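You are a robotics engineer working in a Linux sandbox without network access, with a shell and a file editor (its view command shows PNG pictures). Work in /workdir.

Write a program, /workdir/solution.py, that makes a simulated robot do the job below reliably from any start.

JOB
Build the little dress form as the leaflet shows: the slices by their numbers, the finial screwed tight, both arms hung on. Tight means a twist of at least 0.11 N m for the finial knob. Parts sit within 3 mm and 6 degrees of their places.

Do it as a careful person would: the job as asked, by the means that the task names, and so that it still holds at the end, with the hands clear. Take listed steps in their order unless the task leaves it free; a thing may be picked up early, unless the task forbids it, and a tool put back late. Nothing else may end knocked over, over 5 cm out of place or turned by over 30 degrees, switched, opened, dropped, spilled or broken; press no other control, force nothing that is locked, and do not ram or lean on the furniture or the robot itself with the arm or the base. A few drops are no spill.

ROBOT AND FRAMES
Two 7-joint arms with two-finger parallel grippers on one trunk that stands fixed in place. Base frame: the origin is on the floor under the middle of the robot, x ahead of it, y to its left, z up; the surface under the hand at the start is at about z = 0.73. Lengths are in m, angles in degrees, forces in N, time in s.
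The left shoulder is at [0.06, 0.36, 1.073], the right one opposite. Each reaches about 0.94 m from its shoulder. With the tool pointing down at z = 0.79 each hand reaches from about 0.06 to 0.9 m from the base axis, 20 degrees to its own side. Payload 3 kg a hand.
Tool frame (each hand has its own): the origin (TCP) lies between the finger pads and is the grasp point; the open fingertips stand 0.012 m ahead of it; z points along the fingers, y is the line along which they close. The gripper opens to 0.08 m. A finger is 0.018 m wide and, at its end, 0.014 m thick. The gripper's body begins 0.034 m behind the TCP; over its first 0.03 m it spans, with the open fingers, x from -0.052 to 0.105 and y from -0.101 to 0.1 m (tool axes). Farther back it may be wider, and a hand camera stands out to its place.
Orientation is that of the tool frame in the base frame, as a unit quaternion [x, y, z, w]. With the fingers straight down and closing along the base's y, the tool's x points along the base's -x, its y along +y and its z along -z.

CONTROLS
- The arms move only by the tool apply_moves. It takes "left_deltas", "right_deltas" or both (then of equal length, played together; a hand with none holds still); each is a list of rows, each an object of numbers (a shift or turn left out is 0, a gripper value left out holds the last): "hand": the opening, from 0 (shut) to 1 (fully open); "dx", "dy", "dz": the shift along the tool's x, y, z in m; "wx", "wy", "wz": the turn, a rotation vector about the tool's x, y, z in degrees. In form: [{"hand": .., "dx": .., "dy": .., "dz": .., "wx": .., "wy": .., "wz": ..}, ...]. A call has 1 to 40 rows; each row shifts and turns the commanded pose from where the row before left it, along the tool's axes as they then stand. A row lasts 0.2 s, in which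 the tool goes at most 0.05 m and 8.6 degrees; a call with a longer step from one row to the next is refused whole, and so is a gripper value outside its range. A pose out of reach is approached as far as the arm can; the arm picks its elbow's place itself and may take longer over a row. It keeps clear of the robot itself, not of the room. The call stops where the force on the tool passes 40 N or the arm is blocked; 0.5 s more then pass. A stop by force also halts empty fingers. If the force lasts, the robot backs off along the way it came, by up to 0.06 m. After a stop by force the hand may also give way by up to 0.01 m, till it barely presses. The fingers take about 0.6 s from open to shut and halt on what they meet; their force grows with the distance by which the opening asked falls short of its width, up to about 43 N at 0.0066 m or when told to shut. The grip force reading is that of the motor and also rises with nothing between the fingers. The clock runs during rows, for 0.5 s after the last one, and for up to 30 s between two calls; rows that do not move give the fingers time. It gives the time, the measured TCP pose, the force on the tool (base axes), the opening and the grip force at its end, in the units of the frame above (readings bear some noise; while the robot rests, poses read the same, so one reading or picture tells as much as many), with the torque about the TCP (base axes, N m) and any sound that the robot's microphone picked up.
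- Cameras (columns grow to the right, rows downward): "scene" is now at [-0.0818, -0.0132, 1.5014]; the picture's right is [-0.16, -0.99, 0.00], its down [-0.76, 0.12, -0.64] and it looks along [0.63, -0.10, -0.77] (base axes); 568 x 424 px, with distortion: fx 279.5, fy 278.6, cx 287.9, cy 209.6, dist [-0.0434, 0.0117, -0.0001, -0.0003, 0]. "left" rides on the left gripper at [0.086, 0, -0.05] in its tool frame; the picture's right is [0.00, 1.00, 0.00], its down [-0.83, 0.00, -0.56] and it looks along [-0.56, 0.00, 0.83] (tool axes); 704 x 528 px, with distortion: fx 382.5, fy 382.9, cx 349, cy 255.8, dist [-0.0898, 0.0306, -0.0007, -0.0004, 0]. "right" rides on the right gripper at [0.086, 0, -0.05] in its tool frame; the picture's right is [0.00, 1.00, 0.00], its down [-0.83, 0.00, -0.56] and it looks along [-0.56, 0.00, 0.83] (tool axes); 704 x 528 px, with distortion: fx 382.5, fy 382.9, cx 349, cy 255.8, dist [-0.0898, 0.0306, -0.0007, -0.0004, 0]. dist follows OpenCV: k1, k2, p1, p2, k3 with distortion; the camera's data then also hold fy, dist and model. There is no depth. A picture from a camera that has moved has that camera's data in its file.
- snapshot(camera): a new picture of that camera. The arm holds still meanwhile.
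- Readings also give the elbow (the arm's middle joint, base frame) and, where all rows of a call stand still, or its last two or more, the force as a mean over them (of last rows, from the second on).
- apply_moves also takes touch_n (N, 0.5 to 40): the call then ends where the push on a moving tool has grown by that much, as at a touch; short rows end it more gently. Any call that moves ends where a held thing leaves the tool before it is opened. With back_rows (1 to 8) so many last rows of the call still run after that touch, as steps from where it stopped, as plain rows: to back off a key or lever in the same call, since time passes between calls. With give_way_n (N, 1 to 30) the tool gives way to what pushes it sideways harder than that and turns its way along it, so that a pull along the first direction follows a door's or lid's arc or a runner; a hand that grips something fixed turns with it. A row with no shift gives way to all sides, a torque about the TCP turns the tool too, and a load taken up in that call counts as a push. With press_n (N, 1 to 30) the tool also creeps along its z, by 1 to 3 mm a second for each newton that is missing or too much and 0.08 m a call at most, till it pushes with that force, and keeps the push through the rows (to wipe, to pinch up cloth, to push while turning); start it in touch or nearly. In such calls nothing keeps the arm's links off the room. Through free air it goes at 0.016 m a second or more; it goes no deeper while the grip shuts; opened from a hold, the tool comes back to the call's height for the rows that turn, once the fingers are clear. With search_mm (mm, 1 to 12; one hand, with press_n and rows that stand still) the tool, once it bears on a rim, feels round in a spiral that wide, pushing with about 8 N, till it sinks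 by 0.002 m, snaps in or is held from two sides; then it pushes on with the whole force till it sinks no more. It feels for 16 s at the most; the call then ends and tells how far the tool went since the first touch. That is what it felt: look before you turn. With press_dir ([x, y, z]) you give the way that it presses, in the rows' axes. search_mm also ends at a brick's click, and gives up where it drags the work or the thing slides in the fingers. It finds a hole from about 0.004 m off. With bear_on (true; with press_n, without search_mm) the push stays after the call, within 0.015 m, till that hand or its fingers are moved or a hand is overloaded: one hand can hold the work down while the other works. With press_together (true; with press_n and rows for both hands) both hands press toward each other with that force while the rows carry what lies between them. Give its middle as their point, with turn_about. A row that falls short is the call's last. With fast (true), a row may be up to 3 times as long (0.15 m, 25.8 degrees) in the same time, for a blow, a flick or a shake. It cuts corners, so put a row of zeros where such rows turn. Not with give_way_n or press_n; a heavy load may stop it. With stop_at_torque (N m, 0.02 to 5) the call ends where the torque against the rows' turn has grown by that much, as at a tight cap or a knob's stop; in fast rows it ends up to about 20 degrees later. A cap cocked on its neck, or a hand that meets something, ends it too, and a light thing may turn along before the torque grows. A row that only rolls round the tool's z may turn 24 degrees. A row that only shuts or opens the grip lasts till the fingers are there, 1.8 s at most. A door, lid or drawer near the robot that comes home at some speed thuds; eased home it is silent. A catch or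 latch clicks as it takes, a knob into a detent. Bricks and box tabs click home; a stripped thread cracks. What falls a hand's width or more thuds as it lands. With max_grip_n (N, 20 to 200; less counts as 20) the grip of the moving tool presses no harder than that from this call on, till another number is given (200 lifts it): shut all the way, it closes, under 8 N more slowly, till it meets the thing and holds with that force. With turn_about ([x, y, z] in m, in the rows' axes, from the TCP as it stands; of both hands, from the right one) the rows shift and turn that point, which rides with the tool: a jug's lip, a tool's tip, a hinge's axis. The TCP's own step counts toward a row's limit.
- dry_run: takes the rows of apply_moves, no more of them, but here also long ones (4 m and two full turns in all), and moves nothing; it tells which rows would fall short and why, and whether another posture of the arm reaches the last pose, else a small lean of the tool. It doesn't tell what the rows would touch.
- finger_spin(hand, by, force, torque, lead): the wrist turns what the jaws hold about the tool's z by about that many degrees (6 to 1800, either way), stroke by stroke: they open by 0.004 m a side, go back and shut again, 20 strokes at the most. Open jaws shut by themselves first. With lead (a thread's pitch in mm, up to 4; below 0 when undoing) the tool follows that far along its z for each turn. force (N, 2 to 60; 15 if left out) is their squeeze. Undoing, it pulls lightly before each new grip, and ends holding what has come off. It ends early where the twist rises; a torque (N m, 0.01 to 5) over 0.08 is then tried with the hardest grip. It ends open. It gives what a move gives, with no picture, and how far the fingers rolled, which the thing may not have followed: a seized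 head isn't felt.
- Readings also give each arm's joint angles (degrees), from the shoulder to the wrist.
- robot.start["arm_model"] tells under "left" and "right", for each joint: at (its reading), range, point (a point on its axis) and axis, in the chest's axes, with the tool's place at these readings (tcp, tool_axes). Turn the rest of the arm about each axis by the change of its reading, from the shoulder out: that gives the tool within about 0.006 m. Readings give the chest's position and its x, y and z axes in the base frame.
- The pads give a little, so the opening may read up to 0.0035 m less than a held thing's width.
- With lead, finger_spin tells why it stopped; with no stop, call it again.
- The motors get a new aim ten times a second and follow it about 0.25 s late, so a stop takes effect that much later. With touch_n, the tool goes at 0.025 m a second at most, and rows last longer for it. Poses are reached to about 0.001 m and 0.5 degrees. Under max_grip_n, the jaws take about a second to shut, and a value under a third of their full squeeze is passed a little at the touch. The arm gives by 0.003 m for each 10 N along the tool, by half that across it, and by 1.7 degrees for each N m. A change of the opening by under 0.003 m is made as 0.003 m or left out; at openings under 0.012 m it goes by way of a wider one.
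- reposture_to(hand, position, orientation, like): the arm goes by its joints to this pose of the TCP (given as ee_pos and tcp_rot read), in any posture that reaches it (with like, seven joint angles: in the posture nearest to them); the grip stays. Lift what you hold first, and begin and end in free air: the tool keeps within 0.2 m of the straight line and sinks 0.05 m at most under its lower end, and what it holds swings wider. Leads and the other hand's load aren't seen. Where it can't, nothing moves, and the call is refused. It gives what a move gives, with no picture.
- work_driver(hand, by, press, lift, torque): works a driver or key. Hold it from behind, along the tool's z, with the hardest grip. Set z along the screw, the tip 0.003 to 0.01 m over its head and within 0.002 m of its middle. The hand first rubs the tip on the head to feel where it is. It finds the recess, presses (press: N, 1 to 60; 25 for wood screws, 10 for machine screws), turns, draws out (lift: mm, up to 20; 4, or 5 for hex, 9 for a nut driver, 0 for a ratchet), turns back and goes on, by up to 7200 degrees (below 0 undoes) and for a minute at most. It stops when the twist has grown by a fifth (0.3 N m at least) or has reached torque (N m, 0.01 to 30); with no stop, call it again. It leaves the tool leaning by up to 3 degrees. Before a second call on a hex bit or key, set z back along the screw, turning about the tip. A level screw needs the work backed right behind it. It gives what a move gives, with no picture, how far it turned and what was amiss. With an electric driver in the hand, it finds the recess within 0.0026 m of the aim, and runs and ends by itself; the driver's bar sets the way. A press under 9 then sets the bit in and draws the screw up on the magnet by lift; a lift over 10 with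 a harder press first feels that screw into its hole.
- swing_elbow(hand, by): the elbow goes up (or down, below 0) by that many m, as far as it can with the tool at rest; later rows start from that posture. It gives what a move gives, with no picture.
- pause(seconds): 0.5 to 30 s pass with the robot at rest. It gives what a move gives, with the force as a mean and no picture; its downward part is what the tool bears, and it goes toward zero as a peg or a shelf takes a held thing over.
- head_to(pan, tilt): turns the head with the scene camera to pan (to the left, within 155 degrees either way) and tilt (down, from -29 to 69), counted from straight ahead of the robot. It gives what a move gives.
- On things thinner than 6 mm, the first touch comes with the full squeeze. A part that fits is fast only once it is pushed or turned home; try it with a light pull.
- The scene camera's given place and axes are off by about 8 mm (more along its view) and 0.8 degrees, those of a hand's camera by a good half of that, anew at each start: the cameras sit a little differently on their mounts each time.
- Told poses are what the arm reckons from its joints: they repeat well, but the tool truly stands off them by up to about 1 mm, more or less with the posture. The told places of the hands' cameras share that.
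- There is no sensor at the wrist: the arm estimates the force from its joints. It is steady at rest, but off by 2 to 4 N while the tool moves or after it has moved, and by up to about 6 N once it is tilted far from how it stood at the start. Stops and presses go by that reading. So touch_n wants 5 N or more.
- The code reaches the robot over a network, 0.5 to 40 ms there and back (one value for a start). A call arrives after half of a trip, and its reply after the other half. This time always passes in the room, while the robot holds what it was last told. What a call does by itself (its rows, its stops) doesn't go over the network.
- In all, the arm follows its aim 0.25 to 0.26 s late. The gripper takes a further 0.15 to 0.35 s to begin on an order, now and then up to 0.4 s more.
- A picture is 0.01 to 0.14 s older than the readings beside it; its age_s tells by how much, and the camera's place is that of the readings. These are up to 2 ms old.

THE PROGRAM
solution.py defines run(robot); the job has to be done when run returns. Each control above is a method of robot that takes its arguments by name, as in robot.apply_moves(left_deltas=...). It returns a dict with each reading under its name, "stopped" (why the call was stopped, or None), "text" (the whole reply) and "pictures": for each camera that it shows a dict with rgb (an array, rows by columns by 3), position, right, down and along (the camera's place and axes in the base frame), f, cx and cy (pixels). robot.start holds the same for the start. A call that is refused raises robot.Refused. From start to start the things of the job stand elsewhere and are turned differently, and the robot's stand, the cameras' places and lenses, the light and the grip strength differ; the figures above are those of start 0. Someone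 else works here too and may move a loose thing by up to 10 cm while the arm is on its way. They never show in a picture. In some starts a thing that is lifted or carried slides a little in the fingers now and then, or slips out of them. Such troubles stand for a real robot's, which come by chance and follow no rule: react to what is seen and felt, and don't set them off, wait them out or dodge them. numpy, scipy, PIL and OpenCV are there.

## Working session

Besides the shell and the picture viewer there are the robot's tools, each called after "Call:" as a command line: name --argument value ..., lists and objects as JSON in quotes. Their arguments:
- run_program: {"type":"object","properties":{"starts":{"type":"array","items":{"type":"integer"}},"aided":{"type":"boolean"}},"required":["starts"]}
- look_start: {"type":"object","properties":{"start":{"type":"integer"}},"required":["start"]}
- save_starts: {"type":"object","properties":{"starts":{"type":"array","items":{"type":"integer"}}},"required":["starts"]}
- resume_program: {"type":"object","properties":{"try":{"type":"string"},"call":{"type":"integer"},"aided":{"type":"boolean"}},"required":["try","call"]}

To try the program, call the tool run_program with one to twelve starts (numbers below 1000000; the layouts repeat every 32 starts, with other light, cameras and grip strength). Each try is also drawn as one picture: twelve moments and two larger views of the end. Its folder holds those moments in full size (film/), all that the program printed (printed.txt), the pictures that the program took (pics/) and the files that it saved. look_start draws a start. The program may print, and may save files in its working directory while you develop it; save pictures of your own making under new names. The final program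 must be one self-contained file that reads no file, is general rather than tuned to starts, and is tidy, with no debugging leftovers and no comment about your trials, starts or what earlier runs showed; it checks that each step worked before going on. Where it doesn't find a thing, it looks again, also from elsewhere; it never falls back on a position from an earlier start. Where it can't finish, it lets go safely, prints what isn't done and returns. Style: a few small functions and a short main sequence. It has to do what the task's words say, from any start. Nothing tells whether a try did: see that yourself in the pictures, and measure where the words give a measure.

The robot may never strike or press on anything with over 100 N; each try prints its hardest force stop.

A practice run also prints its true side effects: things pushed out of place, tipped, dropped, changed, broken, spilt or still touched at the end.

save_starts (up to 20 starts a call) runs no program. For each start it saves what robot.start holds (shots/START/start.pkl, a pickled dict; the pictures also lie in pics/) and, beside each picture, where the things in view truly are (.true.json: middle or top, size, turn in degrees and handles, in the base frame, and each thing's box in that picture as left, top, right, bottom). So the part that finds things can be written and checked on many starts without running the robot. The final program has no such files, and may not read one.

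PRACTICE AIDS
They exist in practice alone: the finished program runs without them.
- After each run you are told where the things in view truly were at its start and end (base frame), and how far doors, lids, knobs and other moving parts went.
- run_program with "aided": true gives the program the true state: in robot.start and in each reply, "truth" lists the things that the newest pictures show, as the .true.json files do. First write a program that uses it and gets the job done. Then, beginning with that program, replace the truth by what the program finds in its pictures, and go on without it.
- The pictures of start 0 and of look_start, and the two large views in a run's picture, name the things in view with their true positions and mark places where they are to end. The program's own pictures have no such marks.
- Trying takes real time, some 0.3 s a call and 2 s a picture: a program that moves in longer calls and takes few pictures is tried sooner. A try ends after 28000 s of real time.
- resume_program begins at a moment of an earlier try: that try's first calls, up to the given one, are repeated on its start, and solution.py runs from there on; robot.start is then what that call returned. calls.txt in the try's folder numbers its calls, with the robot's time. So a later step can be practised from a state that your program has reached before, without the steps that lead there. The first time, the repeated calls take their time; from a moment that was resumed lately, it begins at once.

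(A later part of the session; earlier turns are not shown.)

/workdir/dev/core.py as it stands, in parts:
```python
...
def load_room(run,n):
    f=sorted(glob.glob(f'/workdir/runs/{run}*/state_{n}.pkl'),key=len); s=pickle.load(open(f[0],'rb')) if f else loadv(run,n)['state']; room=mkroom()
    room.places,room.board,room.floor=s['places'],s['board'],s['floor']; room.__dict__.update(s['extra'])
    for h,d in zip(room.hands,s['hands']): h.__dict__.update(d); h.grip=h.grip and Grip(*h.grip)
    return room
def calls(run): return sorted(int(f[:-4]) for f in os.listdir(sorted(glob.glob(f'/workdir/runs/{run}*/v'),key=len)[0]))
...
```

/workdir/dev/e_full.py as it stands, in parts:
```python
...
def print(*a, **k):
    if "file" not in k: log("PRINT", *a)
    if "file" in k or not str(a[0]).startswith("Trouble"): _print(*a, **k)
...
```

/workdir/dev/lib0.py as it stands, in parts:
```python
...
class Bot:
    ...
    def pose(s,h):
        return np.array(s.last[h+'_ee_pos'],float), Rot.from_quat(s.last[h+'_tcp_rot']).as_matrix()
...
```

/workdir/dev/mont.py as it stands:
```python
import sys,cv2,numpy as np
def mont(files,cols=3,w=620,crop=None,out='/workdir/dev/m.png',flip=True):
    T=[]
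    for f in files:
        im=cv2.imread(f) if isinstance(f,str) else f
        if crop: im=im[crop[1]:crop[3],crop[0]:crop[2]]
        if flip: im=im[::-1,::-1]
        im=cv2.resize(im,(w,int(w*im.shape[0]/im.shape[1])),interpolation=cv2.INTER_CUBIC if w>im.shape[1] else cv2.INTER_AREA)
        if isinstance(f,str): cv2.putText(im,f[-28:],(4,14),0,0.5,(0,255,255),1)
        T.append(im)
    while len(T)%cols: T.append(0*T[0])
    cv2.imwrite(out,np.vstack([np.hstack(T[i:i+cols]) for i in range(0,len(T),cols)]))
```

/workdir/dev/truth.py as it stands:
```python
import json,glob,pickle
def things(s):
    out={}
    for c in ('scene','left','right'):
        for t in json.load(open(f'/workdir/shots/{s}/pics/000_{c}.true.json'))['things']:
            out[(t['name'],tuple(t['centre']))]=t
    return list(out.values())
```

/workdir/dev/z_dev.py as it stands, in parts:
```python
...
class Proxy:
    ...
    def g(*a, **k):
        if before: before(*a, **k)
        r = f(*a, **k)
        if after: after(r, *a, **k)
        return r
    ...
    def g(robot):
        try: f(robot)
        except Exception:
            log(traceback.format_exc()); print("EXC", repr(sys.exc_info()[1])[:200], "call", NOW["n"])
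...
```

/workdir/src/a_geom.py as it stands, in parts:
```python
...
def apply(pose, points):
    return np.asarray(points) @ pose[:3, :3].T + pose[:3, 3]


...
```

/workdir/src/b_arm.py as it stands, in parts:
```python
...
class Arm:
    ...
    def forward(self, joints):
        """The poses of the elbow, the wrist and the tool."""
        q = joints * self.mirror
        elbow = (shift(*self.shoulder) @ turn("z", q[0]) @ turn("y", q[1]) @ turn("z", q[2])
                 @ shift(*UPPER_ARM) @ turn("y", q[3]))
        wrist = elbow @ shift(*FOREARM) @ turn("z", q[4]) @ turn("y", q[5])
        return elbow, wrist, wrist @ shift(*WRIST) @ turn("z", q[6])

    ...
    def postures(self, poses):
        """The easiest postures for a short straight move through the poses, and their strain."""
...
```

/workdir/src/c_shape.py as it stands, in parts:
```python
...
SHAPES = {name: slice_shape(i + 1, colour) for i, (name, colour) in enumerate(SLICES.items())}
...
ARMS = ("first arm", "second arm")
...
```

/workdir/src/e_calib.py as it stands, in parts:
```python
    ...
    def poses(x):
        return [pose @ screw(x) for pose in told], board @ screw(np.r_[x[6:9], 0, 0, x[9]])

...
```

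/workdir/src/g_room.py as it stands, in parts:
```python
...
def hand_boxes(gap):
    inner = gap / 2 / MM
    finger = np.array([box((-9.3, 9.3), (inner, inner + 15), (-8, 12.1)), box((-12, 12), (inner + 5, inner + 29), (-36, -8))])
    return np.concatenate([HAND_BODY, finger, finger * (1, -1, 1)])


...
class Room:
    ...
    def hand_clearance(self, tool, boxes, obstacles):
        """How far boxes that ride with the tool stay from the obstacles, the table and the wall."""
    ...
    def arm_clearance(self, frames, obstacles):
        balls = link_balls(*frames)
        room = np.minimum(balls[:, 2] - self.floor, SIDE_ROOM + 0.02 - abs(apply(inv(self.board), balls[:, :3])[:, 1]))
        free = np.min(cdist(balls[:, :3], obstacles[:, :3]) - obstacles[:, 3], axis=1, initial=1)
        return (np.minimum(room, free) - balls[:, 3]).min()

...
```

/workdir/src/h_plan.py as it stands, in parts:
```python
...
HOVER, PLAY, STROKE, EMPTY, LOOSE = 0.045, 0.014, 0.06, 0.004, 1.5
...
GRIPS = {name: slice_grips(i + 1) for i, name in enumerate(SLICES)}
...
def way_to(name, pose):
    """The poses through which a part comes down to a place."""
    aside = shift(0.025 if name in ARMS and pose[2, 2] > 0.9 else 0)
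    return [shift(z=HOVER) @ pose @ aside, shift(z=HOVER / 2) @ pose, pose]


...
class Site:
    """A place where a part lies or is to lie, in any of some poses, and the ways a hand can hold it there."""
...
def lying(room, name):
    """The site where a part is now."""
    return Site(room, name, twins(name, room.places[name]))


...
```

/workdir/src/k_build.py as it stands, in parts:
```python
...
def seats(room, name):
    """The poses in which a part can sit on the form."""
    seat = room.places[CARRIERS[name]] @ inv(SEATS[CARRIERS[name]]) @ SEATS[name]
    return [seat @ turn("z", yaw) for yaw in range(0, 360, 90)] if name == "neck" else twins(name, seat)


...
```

```bash
cd /workdir/dev; cat >> core.py <<'E'
def why(S,h,g,pose=None):
    R=S.room; pose=S.poses[0] if pose is None else pose; tool=pose@g.pose
    tools=[st@g.pose for st in way_to(S.name,pose)]; boxes=hand_boxes(min(g.width+PLAY,.08)); o={}
    for n,P in R.places.items():
        b=np.c_[apply(P,SHAPES[n].points),np.full(len(SHAPES[n].points),0 if n==S.name else SHAPES[n].spacing)]; fl=R.floor; R.floor=0
        c=[R.hand_clearance(t,boxes,b) for t in tools]; R.floor=fl
        if min(c)<.008: o[n]=(np.array(c)*1e3).round(1)
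    q,st=h.postures(tools)
    return 'z%s floor %.1f %s IK %s arm %s'%(tool[:3,2].round(2),1e3*R.hand_clearance(tools[-1],boxes,np.zeros((0,4))),o,q is not None,q is not None and round(1e3*R.arm_clearance(h.forward(q[-1]),S.others)))
E
cat > t60.py <<'E'
from t15 import *
R=load_room('041_start7',calls('041_start7')[-1]); n=ARMS[0]; L=lying(R,n); G=Site(R,n,seats(R,n))
for i in range(22): print(i,why(L,R.hands[1],GRIPS[n][i]),'\n      G',why(G,R.hands[1],GRIPS[n][i]))
E
python3 t60.py
```

```text
0 z[-0.01  0.73 -0.69] floor 41.6 {'rack': array([-2., -2., -2.]), 'first arm': array([17.4,  9.3,  6.1]), 'second arm': array([-1.5, -1.5, -1.5])} IK True arm -26 
      G z[-0.09 -0.76 -0.64] floor 50.0 {'disc': array([-1.5, -1.5, -1.5]), 'midriff': array([37.1, 21.4, -0.2]), 'rib': array([16.9,  1.7, -1.5]), 'bust': array([-1.5, -1.5, -1.5]), 'shoulder': array([-1.5, -1.5, -1.5]), 'neck': array([-1.5, -1.5, -1.5]), 'finial': array([-1.5, -1.5, -1.5])} IK True arm -7
1 z[-0.01  0.6  -0.8 ] floor 50.0 {'rack': array([ 5.8, -2. , -2. ]), 'first arm': array([28.3,  9.3,  7.1]), 'second arm': array([ 4.7, -1.5, -1.5])} IK True arm 41 
      G z[-0.07 -0.64 -0.77] floor 50.0 {'disc': array([-1.5, -1.5, -1.5]), 'rib': array([33.4, 18.9, -1.5]), 'bust': array([14.5, -0.4, -1.5]), 'shoulder': array([ 1.5, -1.5, -1.5]), 'neck': array([-1.5, -1.5, -1.5]), 'finial': array([-1.5, -1.5, -1.5])} IK True arm -3
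2 z[-0.01  0.45 -0.89] floor 50.0 {'rack': array([24.6,  4.6, -2. ]), 'first arm': array([29.3,  9.3,  7.1]), 'second arm': array([14.8, -1.5, -1.5])} IK True arm 56 
      G z[-0.06 -0.5  -0.87] floor 50.0 {'disc': array([-1.5,  2.5, -1.5]), 'bust': array([34. , 18.8, -1.3]), 'shoulder': array([18.3, -1.5, -1.5]), 'neck': array([-1.5, -0. , -1.5]), 'finial': array([-1.5, -1.5, -1.5])} IK True arm 5
3 z[-0.01  0.29 -0.96] floor 50.0 {'rack': array([44.1, 16.3,  2. ]), 'first arm': array([28.6,  9.7,  7.1]), 'second arm': array([33.3, 12.5, -1.5])} IK True arm 72 
      G z[-0.04 -0.34 -0.94] floor 50.0 {'disc': array([13.2,  0.6, -1.5]), 'shoulder': array([35.4, 15.6, -1.5]), 'neck': array([ 8.6,  5.2, -1.5]), 'finial': array([-1.5, -1.5, -1.5])} IK True arm 15
4 z[-0.    0.12 -0.99] floor 50.0 {'first arm': array([28.6,  9.9,  7.1])} IK True arm 62 
      G z[-0.02 -0.17 -0.98] floor 50.0 {'disc': array([30.7, 12.9, -1.5]), 'shoulder': array([45.5, 15.4,  7.5]), 'neck': array([23.6, 10.3, -1.2]), 'finial': array([ 4.7,  0.7, -1.5])} IK True arm 27
5 z[ 0.   -0.06 -1.  ] floor 50.0 {'first arm': array([29.2, 10.4,  7.1])} IK True arm 37 
      G z[-0. -0. -1.] floor 50.0 {'disc': array([48.1, 25.6,  3.1]), 'shoulder': array([45.3, 15.8,  7. ]), 'neck': array([38.6, 17.4,  4.1]), 'finial': array([19.3,  0.6, -1.5])} IK True arm 40
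6 z[ 0.   -0.23 -0.97] floor 50.0 {'first arm': array([30.4,  9.9,  7.1])} IK True arm 20 
      G z[ 0.02  0.17 -0.98] floor 50.0 {'shoulder': array([45.7, 16.7,  5.8]), 'neck': array([50. , 27.4,  5. ]), 'finial': array([34. ,  8.3, -1.5])} IK True arm 53
7 z[ 0.01 -0.4  -0.92] floor 50.0 {'first arm': array([31.4,  9.4,  7.1])} IK True arm 5 
      G z[ 0.04  0.34 -0.94] floor 50.0 {'shoulder': array([46.6, 18. ,  4.8]), 'finial': array([48.5, 18.9, -1.5])} IK True arm 66
8 z[ 0.01 -0.55 -0.84] floor 50.0 {'first arm': array([31.2,  9.2,  7.1])} IK True arm -21 
      G z[ 0.06  0.5  -0.87] floor 50.0 {'shoulder': array([48. , 17.9,  4.2])} IK True arm 78
9 z[ 0.01 -0.69 -0.73] floor 50.0 {'first arm': array([29.9,  9.3,  7.1])} IK True arm -48 
      G z[ 0.07  0.64 -0.77] floor 50.0 {'shoulder': array([48.1, 17.1,  4.2])} IK True arm 56
10 z[ 0.01 -0.8  -0.6 ] floor 50.0 {'first arm': array([28.9,  9.4,  7.1])} IK True arm -70 
      G z[ 0.09  0.76 -0.64] floor 50.0 {'shoulder': array([46.8, 15.9,  4.8])} IK True arm -1
11 z[ 0.01 -0.8  -0.6 ] floor 30.7 {'first arm': array([28.9,  9.4,  7.1])} IK True arm -70 
      G z[ 0.09  0.76 -0.64] floor 50.0 {'shoulder': array([46.8, 15.9,  4.8])} IK True arm -23
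12 z[ 0.01 -0.69 -0.73] floor 47.3 {'first arm': array([29.9,  9.3,  7.1])} IK True arm -66 
      G z[ 0.07  0.64 -0.77] floor 50.0 {'shoulder': array([48.1, 17.1,  4.2])} IK True arm 17
13 z[ 0.01 -0.55 -0.84] floor 50.0 {'first arm': array([31.2,  9.2,  7.1])} IK True arm -68 
      G z[ 0.06  0.5  -0.87] floor 50.0 {'shoulder': array([48. , 17.9,  4.2])} IK True arm 64
14 z[ 0.01 -0.4  -0.92] floor 50.0 {'first arm': array([31.4,  9.4,  7.1])} IK True arm -35 
      G z[ 0.04  0.34 -0.94] floor 50.0 {'shoulder': array([46.6, 18. ,  4.8])} IK True arm 66
15 z[ 0.   -0.23 -0.97] floor 50.0 {'first arm': array([30.4,  9.9,  7.1])} IK True arm 2 
      G z[ 0.02  0.17 -0.98] floor 50.0 {'shoulder': array([45.7, 16.7,  5.8]), 'finial': array([50. , 23.7,  5.7])} IK True arm 53
16 z[ 0.   -0.06 -1.  ] floor 50.0 {'first arm': array([29.2, 10.4,  7.1])} IK True arm 37 
      G z[ 0.  0. -1.] floor 50.0 {'shoulder': array([45.3, 15.8,  7. ]), 'finial': array([43.5, 12.3, -1.5])} IK True arm 40
17 z[-0.    0.12 -0.99] floor 50.0 {'first arm': array([28.6,  9.9,  7.1])} IK True arm 62 
      G z[-0.02 -0.17 -0.98] floor 50.0 {'disc': array([50. , 26. ,  7.8]), 'shoulder': array([45.5, 15.4,  7.5]), 'neck': array([48.3, 20.9, -1.4]), 'finial': array([31. ,  1.9, -1.5])} IK True arm 27
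18 z[-0.01  0.29 -0.96] floor 50.0 {'first arm': array([28.6,  9.7,  7.1])} IK True arm 72 
      G z[-0.04 -0.34 -0.94] floor 50.0 {'disc': array([41.6, 18.9, -1.5]), 'shoulder': array([46.2, 15.6,  7.6]), 'neck': array([35.8, 11. , -1.5]), 'finial': array([18.7, -1.5, -1.5])} IK True arm 15
19 z[-0.01  0.45 -0.89] floor 50.0 {'first arm': array([29.3,  9.3,  7.1])} IK True arm 56 
      G z[-0.06 -0.5  -0.87] floor 50.0 {'disc': array([29.4,  6.9, -1.5]), 'shoulder': array([47.5, 16.5,  6.8]), 'neck': array([23.5,  2.3, -1.5]), 'finial': array([ 7.6, -1.5, -1.5])} IK True arm 5
20 z[-0.01  0.6  -0.8 ] floor 50.0 {'rack': array([48.1, 18.3,  5.9]), 'first arm': array([30.6,  9.3,  7.1])} IK True arm 41 
      G z[-0.07 -0.64 -0.77] floor 50.0 {'disc': array([17. , -1.5, -1.5]), 'shoulder': array([38. , 16.2, -1.5]), 'neck': array([12.9, -1.5, -1.5]), 'finial': array([-1.2, -1.5, -1.5])} IK True arm -3
21 z[-0.01  0.73 -0.69] floor 50.0 {'rack': array([37. , 15.9, -2. ]), 'first arm': array([32.4,  9.3,  6.1]), 'second arm': array([49.3, 16.9,  0.5])} IK True arm 24 
      G z[-0.09 -0.76 -0.64] floor 50.0 {'disc': array([ 4.5, -1.5, -1.5]), 'bust': array([47.3, 24.8,  2.3]), 'shoulder': array([26.2,  5.3, -1.5]), 'neck': array([ 3.9, -1.5, -1.5]), 'finial': array([-1.5, -1.5, -1.5])} IK True arm -7
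```

```bash
cd /workdir; wc -l src/*.py; cat src/a_geom.py src/b_arm.py src/b_hand.py
```

```text
   95 src/a_geom.py
   78 src/b_arm.py
   96 src/b_hand.py
  127 src/c_shape.py
  131 src/d_view.py
   82 src/e_calib.py
  213 src/f_search.py
  141 src/g_room.py
  275 src/h_plan.py
  151 src/i_look.py
  170 src/j_carry.py
  212 src/k_build.py
   76 src/l_main.py
 1847 total
import contextlib
import copy
import functools
import itertools
from collections import Counter, namedtuple

import cv2
import numpy as np
from numpy.linalg import inv, norm
from scipy.linalg import block_diag, polar
from scipy.ndimage import gaussian_filter1d, maximum_filter1d
from scipy.optimize import least_squares
from scipy.spatial import ConvexHull
from scipy.spatial.distance import cdist
from scipy.spatial.transform import Rotation

MM = 0.001
UP = np.array([0.0, 0.0, 1.0])


class Trouble(Exception):
    """A step did not work out."""


# ---------------------------------------------------------------- poses (4 x 4 matrices)

def shift(x=0.0, y=0.0, z=0.0):
    pose = np.eye(4)
    pose[:3, 3] = x, y, z
    return pose


def screw(six):
    """The pose of a shift and a rotation vector."""
    pose = shift(*six[:3])
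    pose[:3, :3] = cv2.Rodrigues(np.array(six[3:6], float))[0]
    return pose


def unscrew(pose):
    return np.r_[pose[:3, 3], Rotation.from_matrix(pose[:3, :3]).as_rotvec()]


def turn(axis, degrees):
    return screw(np.radians(degrees) * np.eye(6)[3 + "xyz".index(axis)])


def stretch(axis, factor):
    return np.eye(4) + (factor - 1) * np.outer(np.r_[axis, 0], np.r_[axis, 0])


def about(point, motion):
    """A motion, made about a point in place of the origin."""
    return shift(*point) @ motion @ shift(*-point)


def unstretched(pose, middle):
    """The rigid pose that is nearest to a stretched one around a point."""
    rigid = np.eye(4)
    rigid[:3, :3] = polar(pose[:3, :3])[0]
    return placed(rigid, apply(pose, middle)) @ shift(*-middle)


def placed(pose, position):
    """The same orientation at another position."""
    return shift(*(position - pose[:3, 3])) @ pose


def apply(pose, points):
    return np.asarray(points) @ pose[:3, :3].T + pose[:3, 3]


def unit(vectors):
    return vectors / np.maximum(norm(vectors, axis=-1, keepdims=True), 1e-12)


def angle(a, b):
    return np.degrees(np.arccos(np.clip(unit(a) @ unit(b), -1, 1)))


def apart(a, b):
    """How far the points within a decimetre of two poses lie from one another, at the most."""
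    step = unscrew(inv(a) @ b)
    return norm(step[:3]) + 0.1 * norm(step[3:])


def heading(vector):
    return np.degrees(np.arctan2(vector[1], vector[0]))


def wrap(degrees, period=360):
    return (degrees + period / 2) % period - period / 2


DOWN = turn("y", 180)


# ---------------------------------------------------------------- the arms' kinematics

JOINT_RANGE = np.array([[-164, -99, -164, 6, -164, -33, -209], [164, 99, 164, 174, 164, 179, 119]])
JOINT_MARGIN = np.array([10, 8, 10, 3, 10, 8, 9])
LEVERS = np.radians([0.6, 0.6, 0.4, 0.45, 0.2, 0.2, 0.1])
UPPER_ARM, FOREARM, WRIST = (0.0825, 0, 0.316), (-0.0825, 0, 0.384), (-0.088, 0, 0.207)


def span(a, b):
    """Roughly how far the hand moves from one posture to another."""
    return abs(np.subtract(a, b)) @ LEVERS


class Arm:
    """Joint angles (degrees, as they read) and poses of one arm."""

    def __init__(self, sign):
        self.sign = sign
        self.shoulder = np.array([0.06, 0.36 * sign, 1.073])
        self.mirror = np.array([-sign, 1, -sign, 1, -sign, 1, -sign])
        self.rest = self.postures([shift(0.38, 0.38 * sign, 1.25) @ DOWN])[0][0]

    def forward(self, joints):
        """The poses of the elbow, the wrist and the tool."""
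        q = joints * self.mirror
        elbow = (shift(*self.shoulder) @ turn("z", q[0]) @ turn("y", q[1]) @ turn("z", q[2])
                 @ shift(*UPPER_ARM) @ turn("y", q[3]))
        wrist = elbow @ shift(*FOREARM) @ turn("z", q[4]) @ turn("y", q[5])
        return elbow, wrist, wrist @ shift(*WRIST) @ turn("z", q[6])

    def solutions(self, pose, rolls):
        """All postures that reach the pose with these last joint angles; NaN where there is none."""
        def spun(axis, angles):
            return Rotation.from_rotvec(np.outer(np.nan_to_num(angles), np.eye(3)[axis]))

        q7 = np.tile(np.radians(rolls), 2)
        wrist = Rotation.from_matrix(pose[:3, :3]) * spun(2, -q7)
        line = wrist.inv().apply(pose[:3, 3] - self.shoulder) - WRIST
        upper, fore = norm(UPPER_ARM), norm(FOREARM)
        with np.errstate(all="ignore"):
            bend = np.arccos(((line ** 2).sum(1) - upper ** 2 - fore ** 2) / (2 * upper * fore))
            q4 = bend + np.arctan2(UPPER_ARM[0], UPPER_ARM[2]) - np.arctan2(FOREARM[0], FOREARM[2])
            reach = spun(1, -q4).apply(UPPER_ARM) + FOREARM
            q5 = np.arcsin(-line[:, 1] / reach[:, 0])
        q5[len(rolls):] = np.pi - q5[len(rolls):]
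        q6 = np.arctan2(reach[:, 0] * np.cos(q5), reach[:, 2]) - np.arctan2(line[:, 0], line[:, 2])
        m = (wrist * spun(1, -q6) * spun(2, -q5) * spun(1, -q4)).as_matrix()
        q = np.degrees(np.c_[np.arctan2(m[:, 1, 2], m[:, 0, 2]), np.arccos(np.clip(m[:, 2, 2], -1, 1)),
                             np.arctan2(m[:, 2, 1], -m[:, 2, 0]), q4, q5, q6, q7])
        q = np.array([q, q * [1, -1, 1, 1, 1, 1, 1] + [180, 0, 180, 0, 0, 0, 0]]) * self.mirror
        return wrap(q - JOINT_RANGE.mean(0)) + JOINT_RANGE.mean(0)

    def postures(self, poses):
        """The easiest postures for a short straight move through the poses, and their strain."""
        outward = (poses[0][:3, 3] - self.shoulder) @ poses[0][:3, :3]
        rolls = 180 - heading(outward) + np.arange(-180, 180, 3)
        q = np.array([self.solutions(pose, rolls) for pose in poses])
        swapped = abs(q[:, ::-1] - q[0]).sum(3) < abs(q - q[0]).sum(3)
        q = np.where(swapped[..., None], q[:, ::-1], q).reshape(len(poses), -1, 7)
        room = np.minimum(q - JOINT_RANGE[0], JOINT_RANGE[1] - q) - JOINT_MARGIN
        with np.errstate(invalid="ignore"):
            fine = (room > 0).all((0, 2)) & (q[..., 3] > 40).all(0) & (np.ptp(q, axis=0) < 50).all(1)
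        strain = (abs(q[..., [2, 4]]).sum(2) / 100 + np.exp(-room.clip(0) / 8).sum(2)).max(0)
        best = np.argmin(np.where(fine, strain, np.inf))
        return (q[:, best], strain[best]) if fine[best] else (None, np.inf)

    def raised(self, joints, sprinkled):
        """Postures like this one that have the tool higher up, so many of them chosen by lot."""
        found = [joints - np.eye(7)[1] * by for by in (15, 30, 50)]
        found += list(np.random.default_rng(0).normal(found[1], 15, (sprinkled, 7)))
        tool = self.forward(joints)[2]
        outward = unit((tool[:3, 3] - self.shoulder) * (1, 1, 0))
        for up, out in itertools.product((0.06, 0.12, 0.2, 0.3), (0, -0.4, 0.3)):
            q = self.solutions(shift(*up * (UP + out * outward)) @ tool, (joints * self.mirror)[6:]).reshape(-1, 7)
            found += list(q[(abs(q - joints) < 60).all(1)])
        return [q for q in found if (np.minimum(q - JOINT_RANGE[0], JOINT_RANGE[1] - q) > JOINT_MARGIN / 2).all()]


# ---------------------------------------------------------------- the hands

MOUNT = shift(0.086, 0, -0.05) @ turn("y", -34.2) @ turn("z", 90)


def told_pose(picture):
    pose = shift(*picture["position"])
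    pose[:3, :3] = Rotation.from_matrix(np.c_[picture["right"], picture["down"], picture["along"]]).as_matrix()
    return pose


def glide(poses, step):
    """The poses of straight moves from each pose to the next, one for each row."""
    rows = []
    for start, goal in zip(poses, poses[1:]):
        way, spin = goal[:3, 3] - start[:3, 3], unscrew(inv(start) @ goal)[3:]
        count = int(np.ceil(max(norm(way) / step, np.degrees(norm(spin)) / 6, 1e-3)))
        rows += [shift(*share * way) @ start @ screw(np.r_[0, 0, 0, share * spin])
                 for share in np.arange(1, count + 1) / count]
    return rows


def rows_through(poses):
    steps = [unscrew(inv(a) @ b) for a, b in zip(poses, poses[1:])]
    return [dict(zip(("dx", "dy", "dz", "wx", "wy", "wz"),
                     np.r_[step[:3], np.degrees(step[3:])].tolist())) for step in steps]


class Hand(Arm):
    """One arm with its gripper and camera; load is the part it holds, and hold that part's pose in the tool frame."""

    def __init__(self, robot, side):
        super().__init__(1 if side == "left" else -1)
        self.robot, self.side = robot, side
        self.mount, self.cast, self.board = MOUNT, None, None
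        self.load, self.hold, self.grip = None, None, None
        self.read(robot.start)
        self.aim = self.pose

    def read(self, reply):
        self.reply, self.stopped = reply, reply["stopped"]
        self.pose = shift(*reply[self.side + "_ee_pos"])
        self.pose[:3, :3] = Rotation.from_quat(reply[self.side + "_tcp_rot"]).as_matrix()
        self.joints = np.array(reply[self.side + "_joint angles"])
        self.gap = reply[self.side + "_finger_gap"]

    def play(self, rows, **options):
        self.read(self.robot.apply_moves(**{self.side + "_deltas": rows}, **options))

    def move(self, *goals, step=0.02, rest=1, **options):
        """Goes straight through the poses and stands still for some rows; True if nothing stopped it."""
        poses = [self.aim] + glide([self.aim, *goals], step)
        self.play(rows_through(poses + poses[-1:] * rest), **options)
        self.aim = self.pose if self.stopped or "press_n" in options else poses[-1]
        return not self.stopped

    def assume(self, joints):
        """Goes to a posture by the joints, in shorter stages where a long one is refused."""
        goal = self.forward(joints)[2]
        try:
            self.read(self.robot.reposture_to(hand=self.side, position=goal[:3, 3].tolist(), like=joints.tolist(),
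                                              orientation=Rotation.from_matrix(goal[:3, :3]).as_quat().tolist()))
        except self.robot.Refused:
            if span(self.joints, joints) < 0.04:
                raise
            self.assume((self.joints + joints) / 2)
            self.assume(joints)
        arrived = not self.stopped and apart(self.pose, goal) < 0.01
        self.aim = goal if arrived else self.pose
        if not arrived:
            raise Trouble("the %s arm did not get to its posture" % self.side)

    def fingers(self, gap, **options):
        self.play([{"hand": float(np.clip(gap / 0.08, 0, 1))}], **options)

    def spin(self, **options):
        """Turns what is between the fingers; True if the twist stopped it."""
        self.read(self.robot.finger_spin(hand=self.side, **options))
        self.aim = self.pose
        return "twist" in (self.stopped or "")

    def squashed(self):
        """The pose of the held part; one of linen and foam is narrower between the fingers."""
        least = 0.7 if "linen" in SHAPES[self.load].materials else 1
        return self.pose @ stretch((0, 1, 0), np.clip((self.gap + MM) / self.grip.width, least, 1)) @ self.hold

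    def finger_shapes(self):
        return [(FINGER, self.pose @ turn("z", yaw) @ shift(y=self.gap / 2)) for yaw in (0, 180)]

    def look(self):
        self.read(self.robot.pause(seconds=0.5))
        picture = self.robot.snapshot(camera=self.side)["pictures"][self.side]
        self.pose = placed(told_pose(picture) @ inv(MOUNT), self.pose[:3, 3])
        return View(picture, self.pose @ self.mount, self.cast, self.finger_shapes())
```

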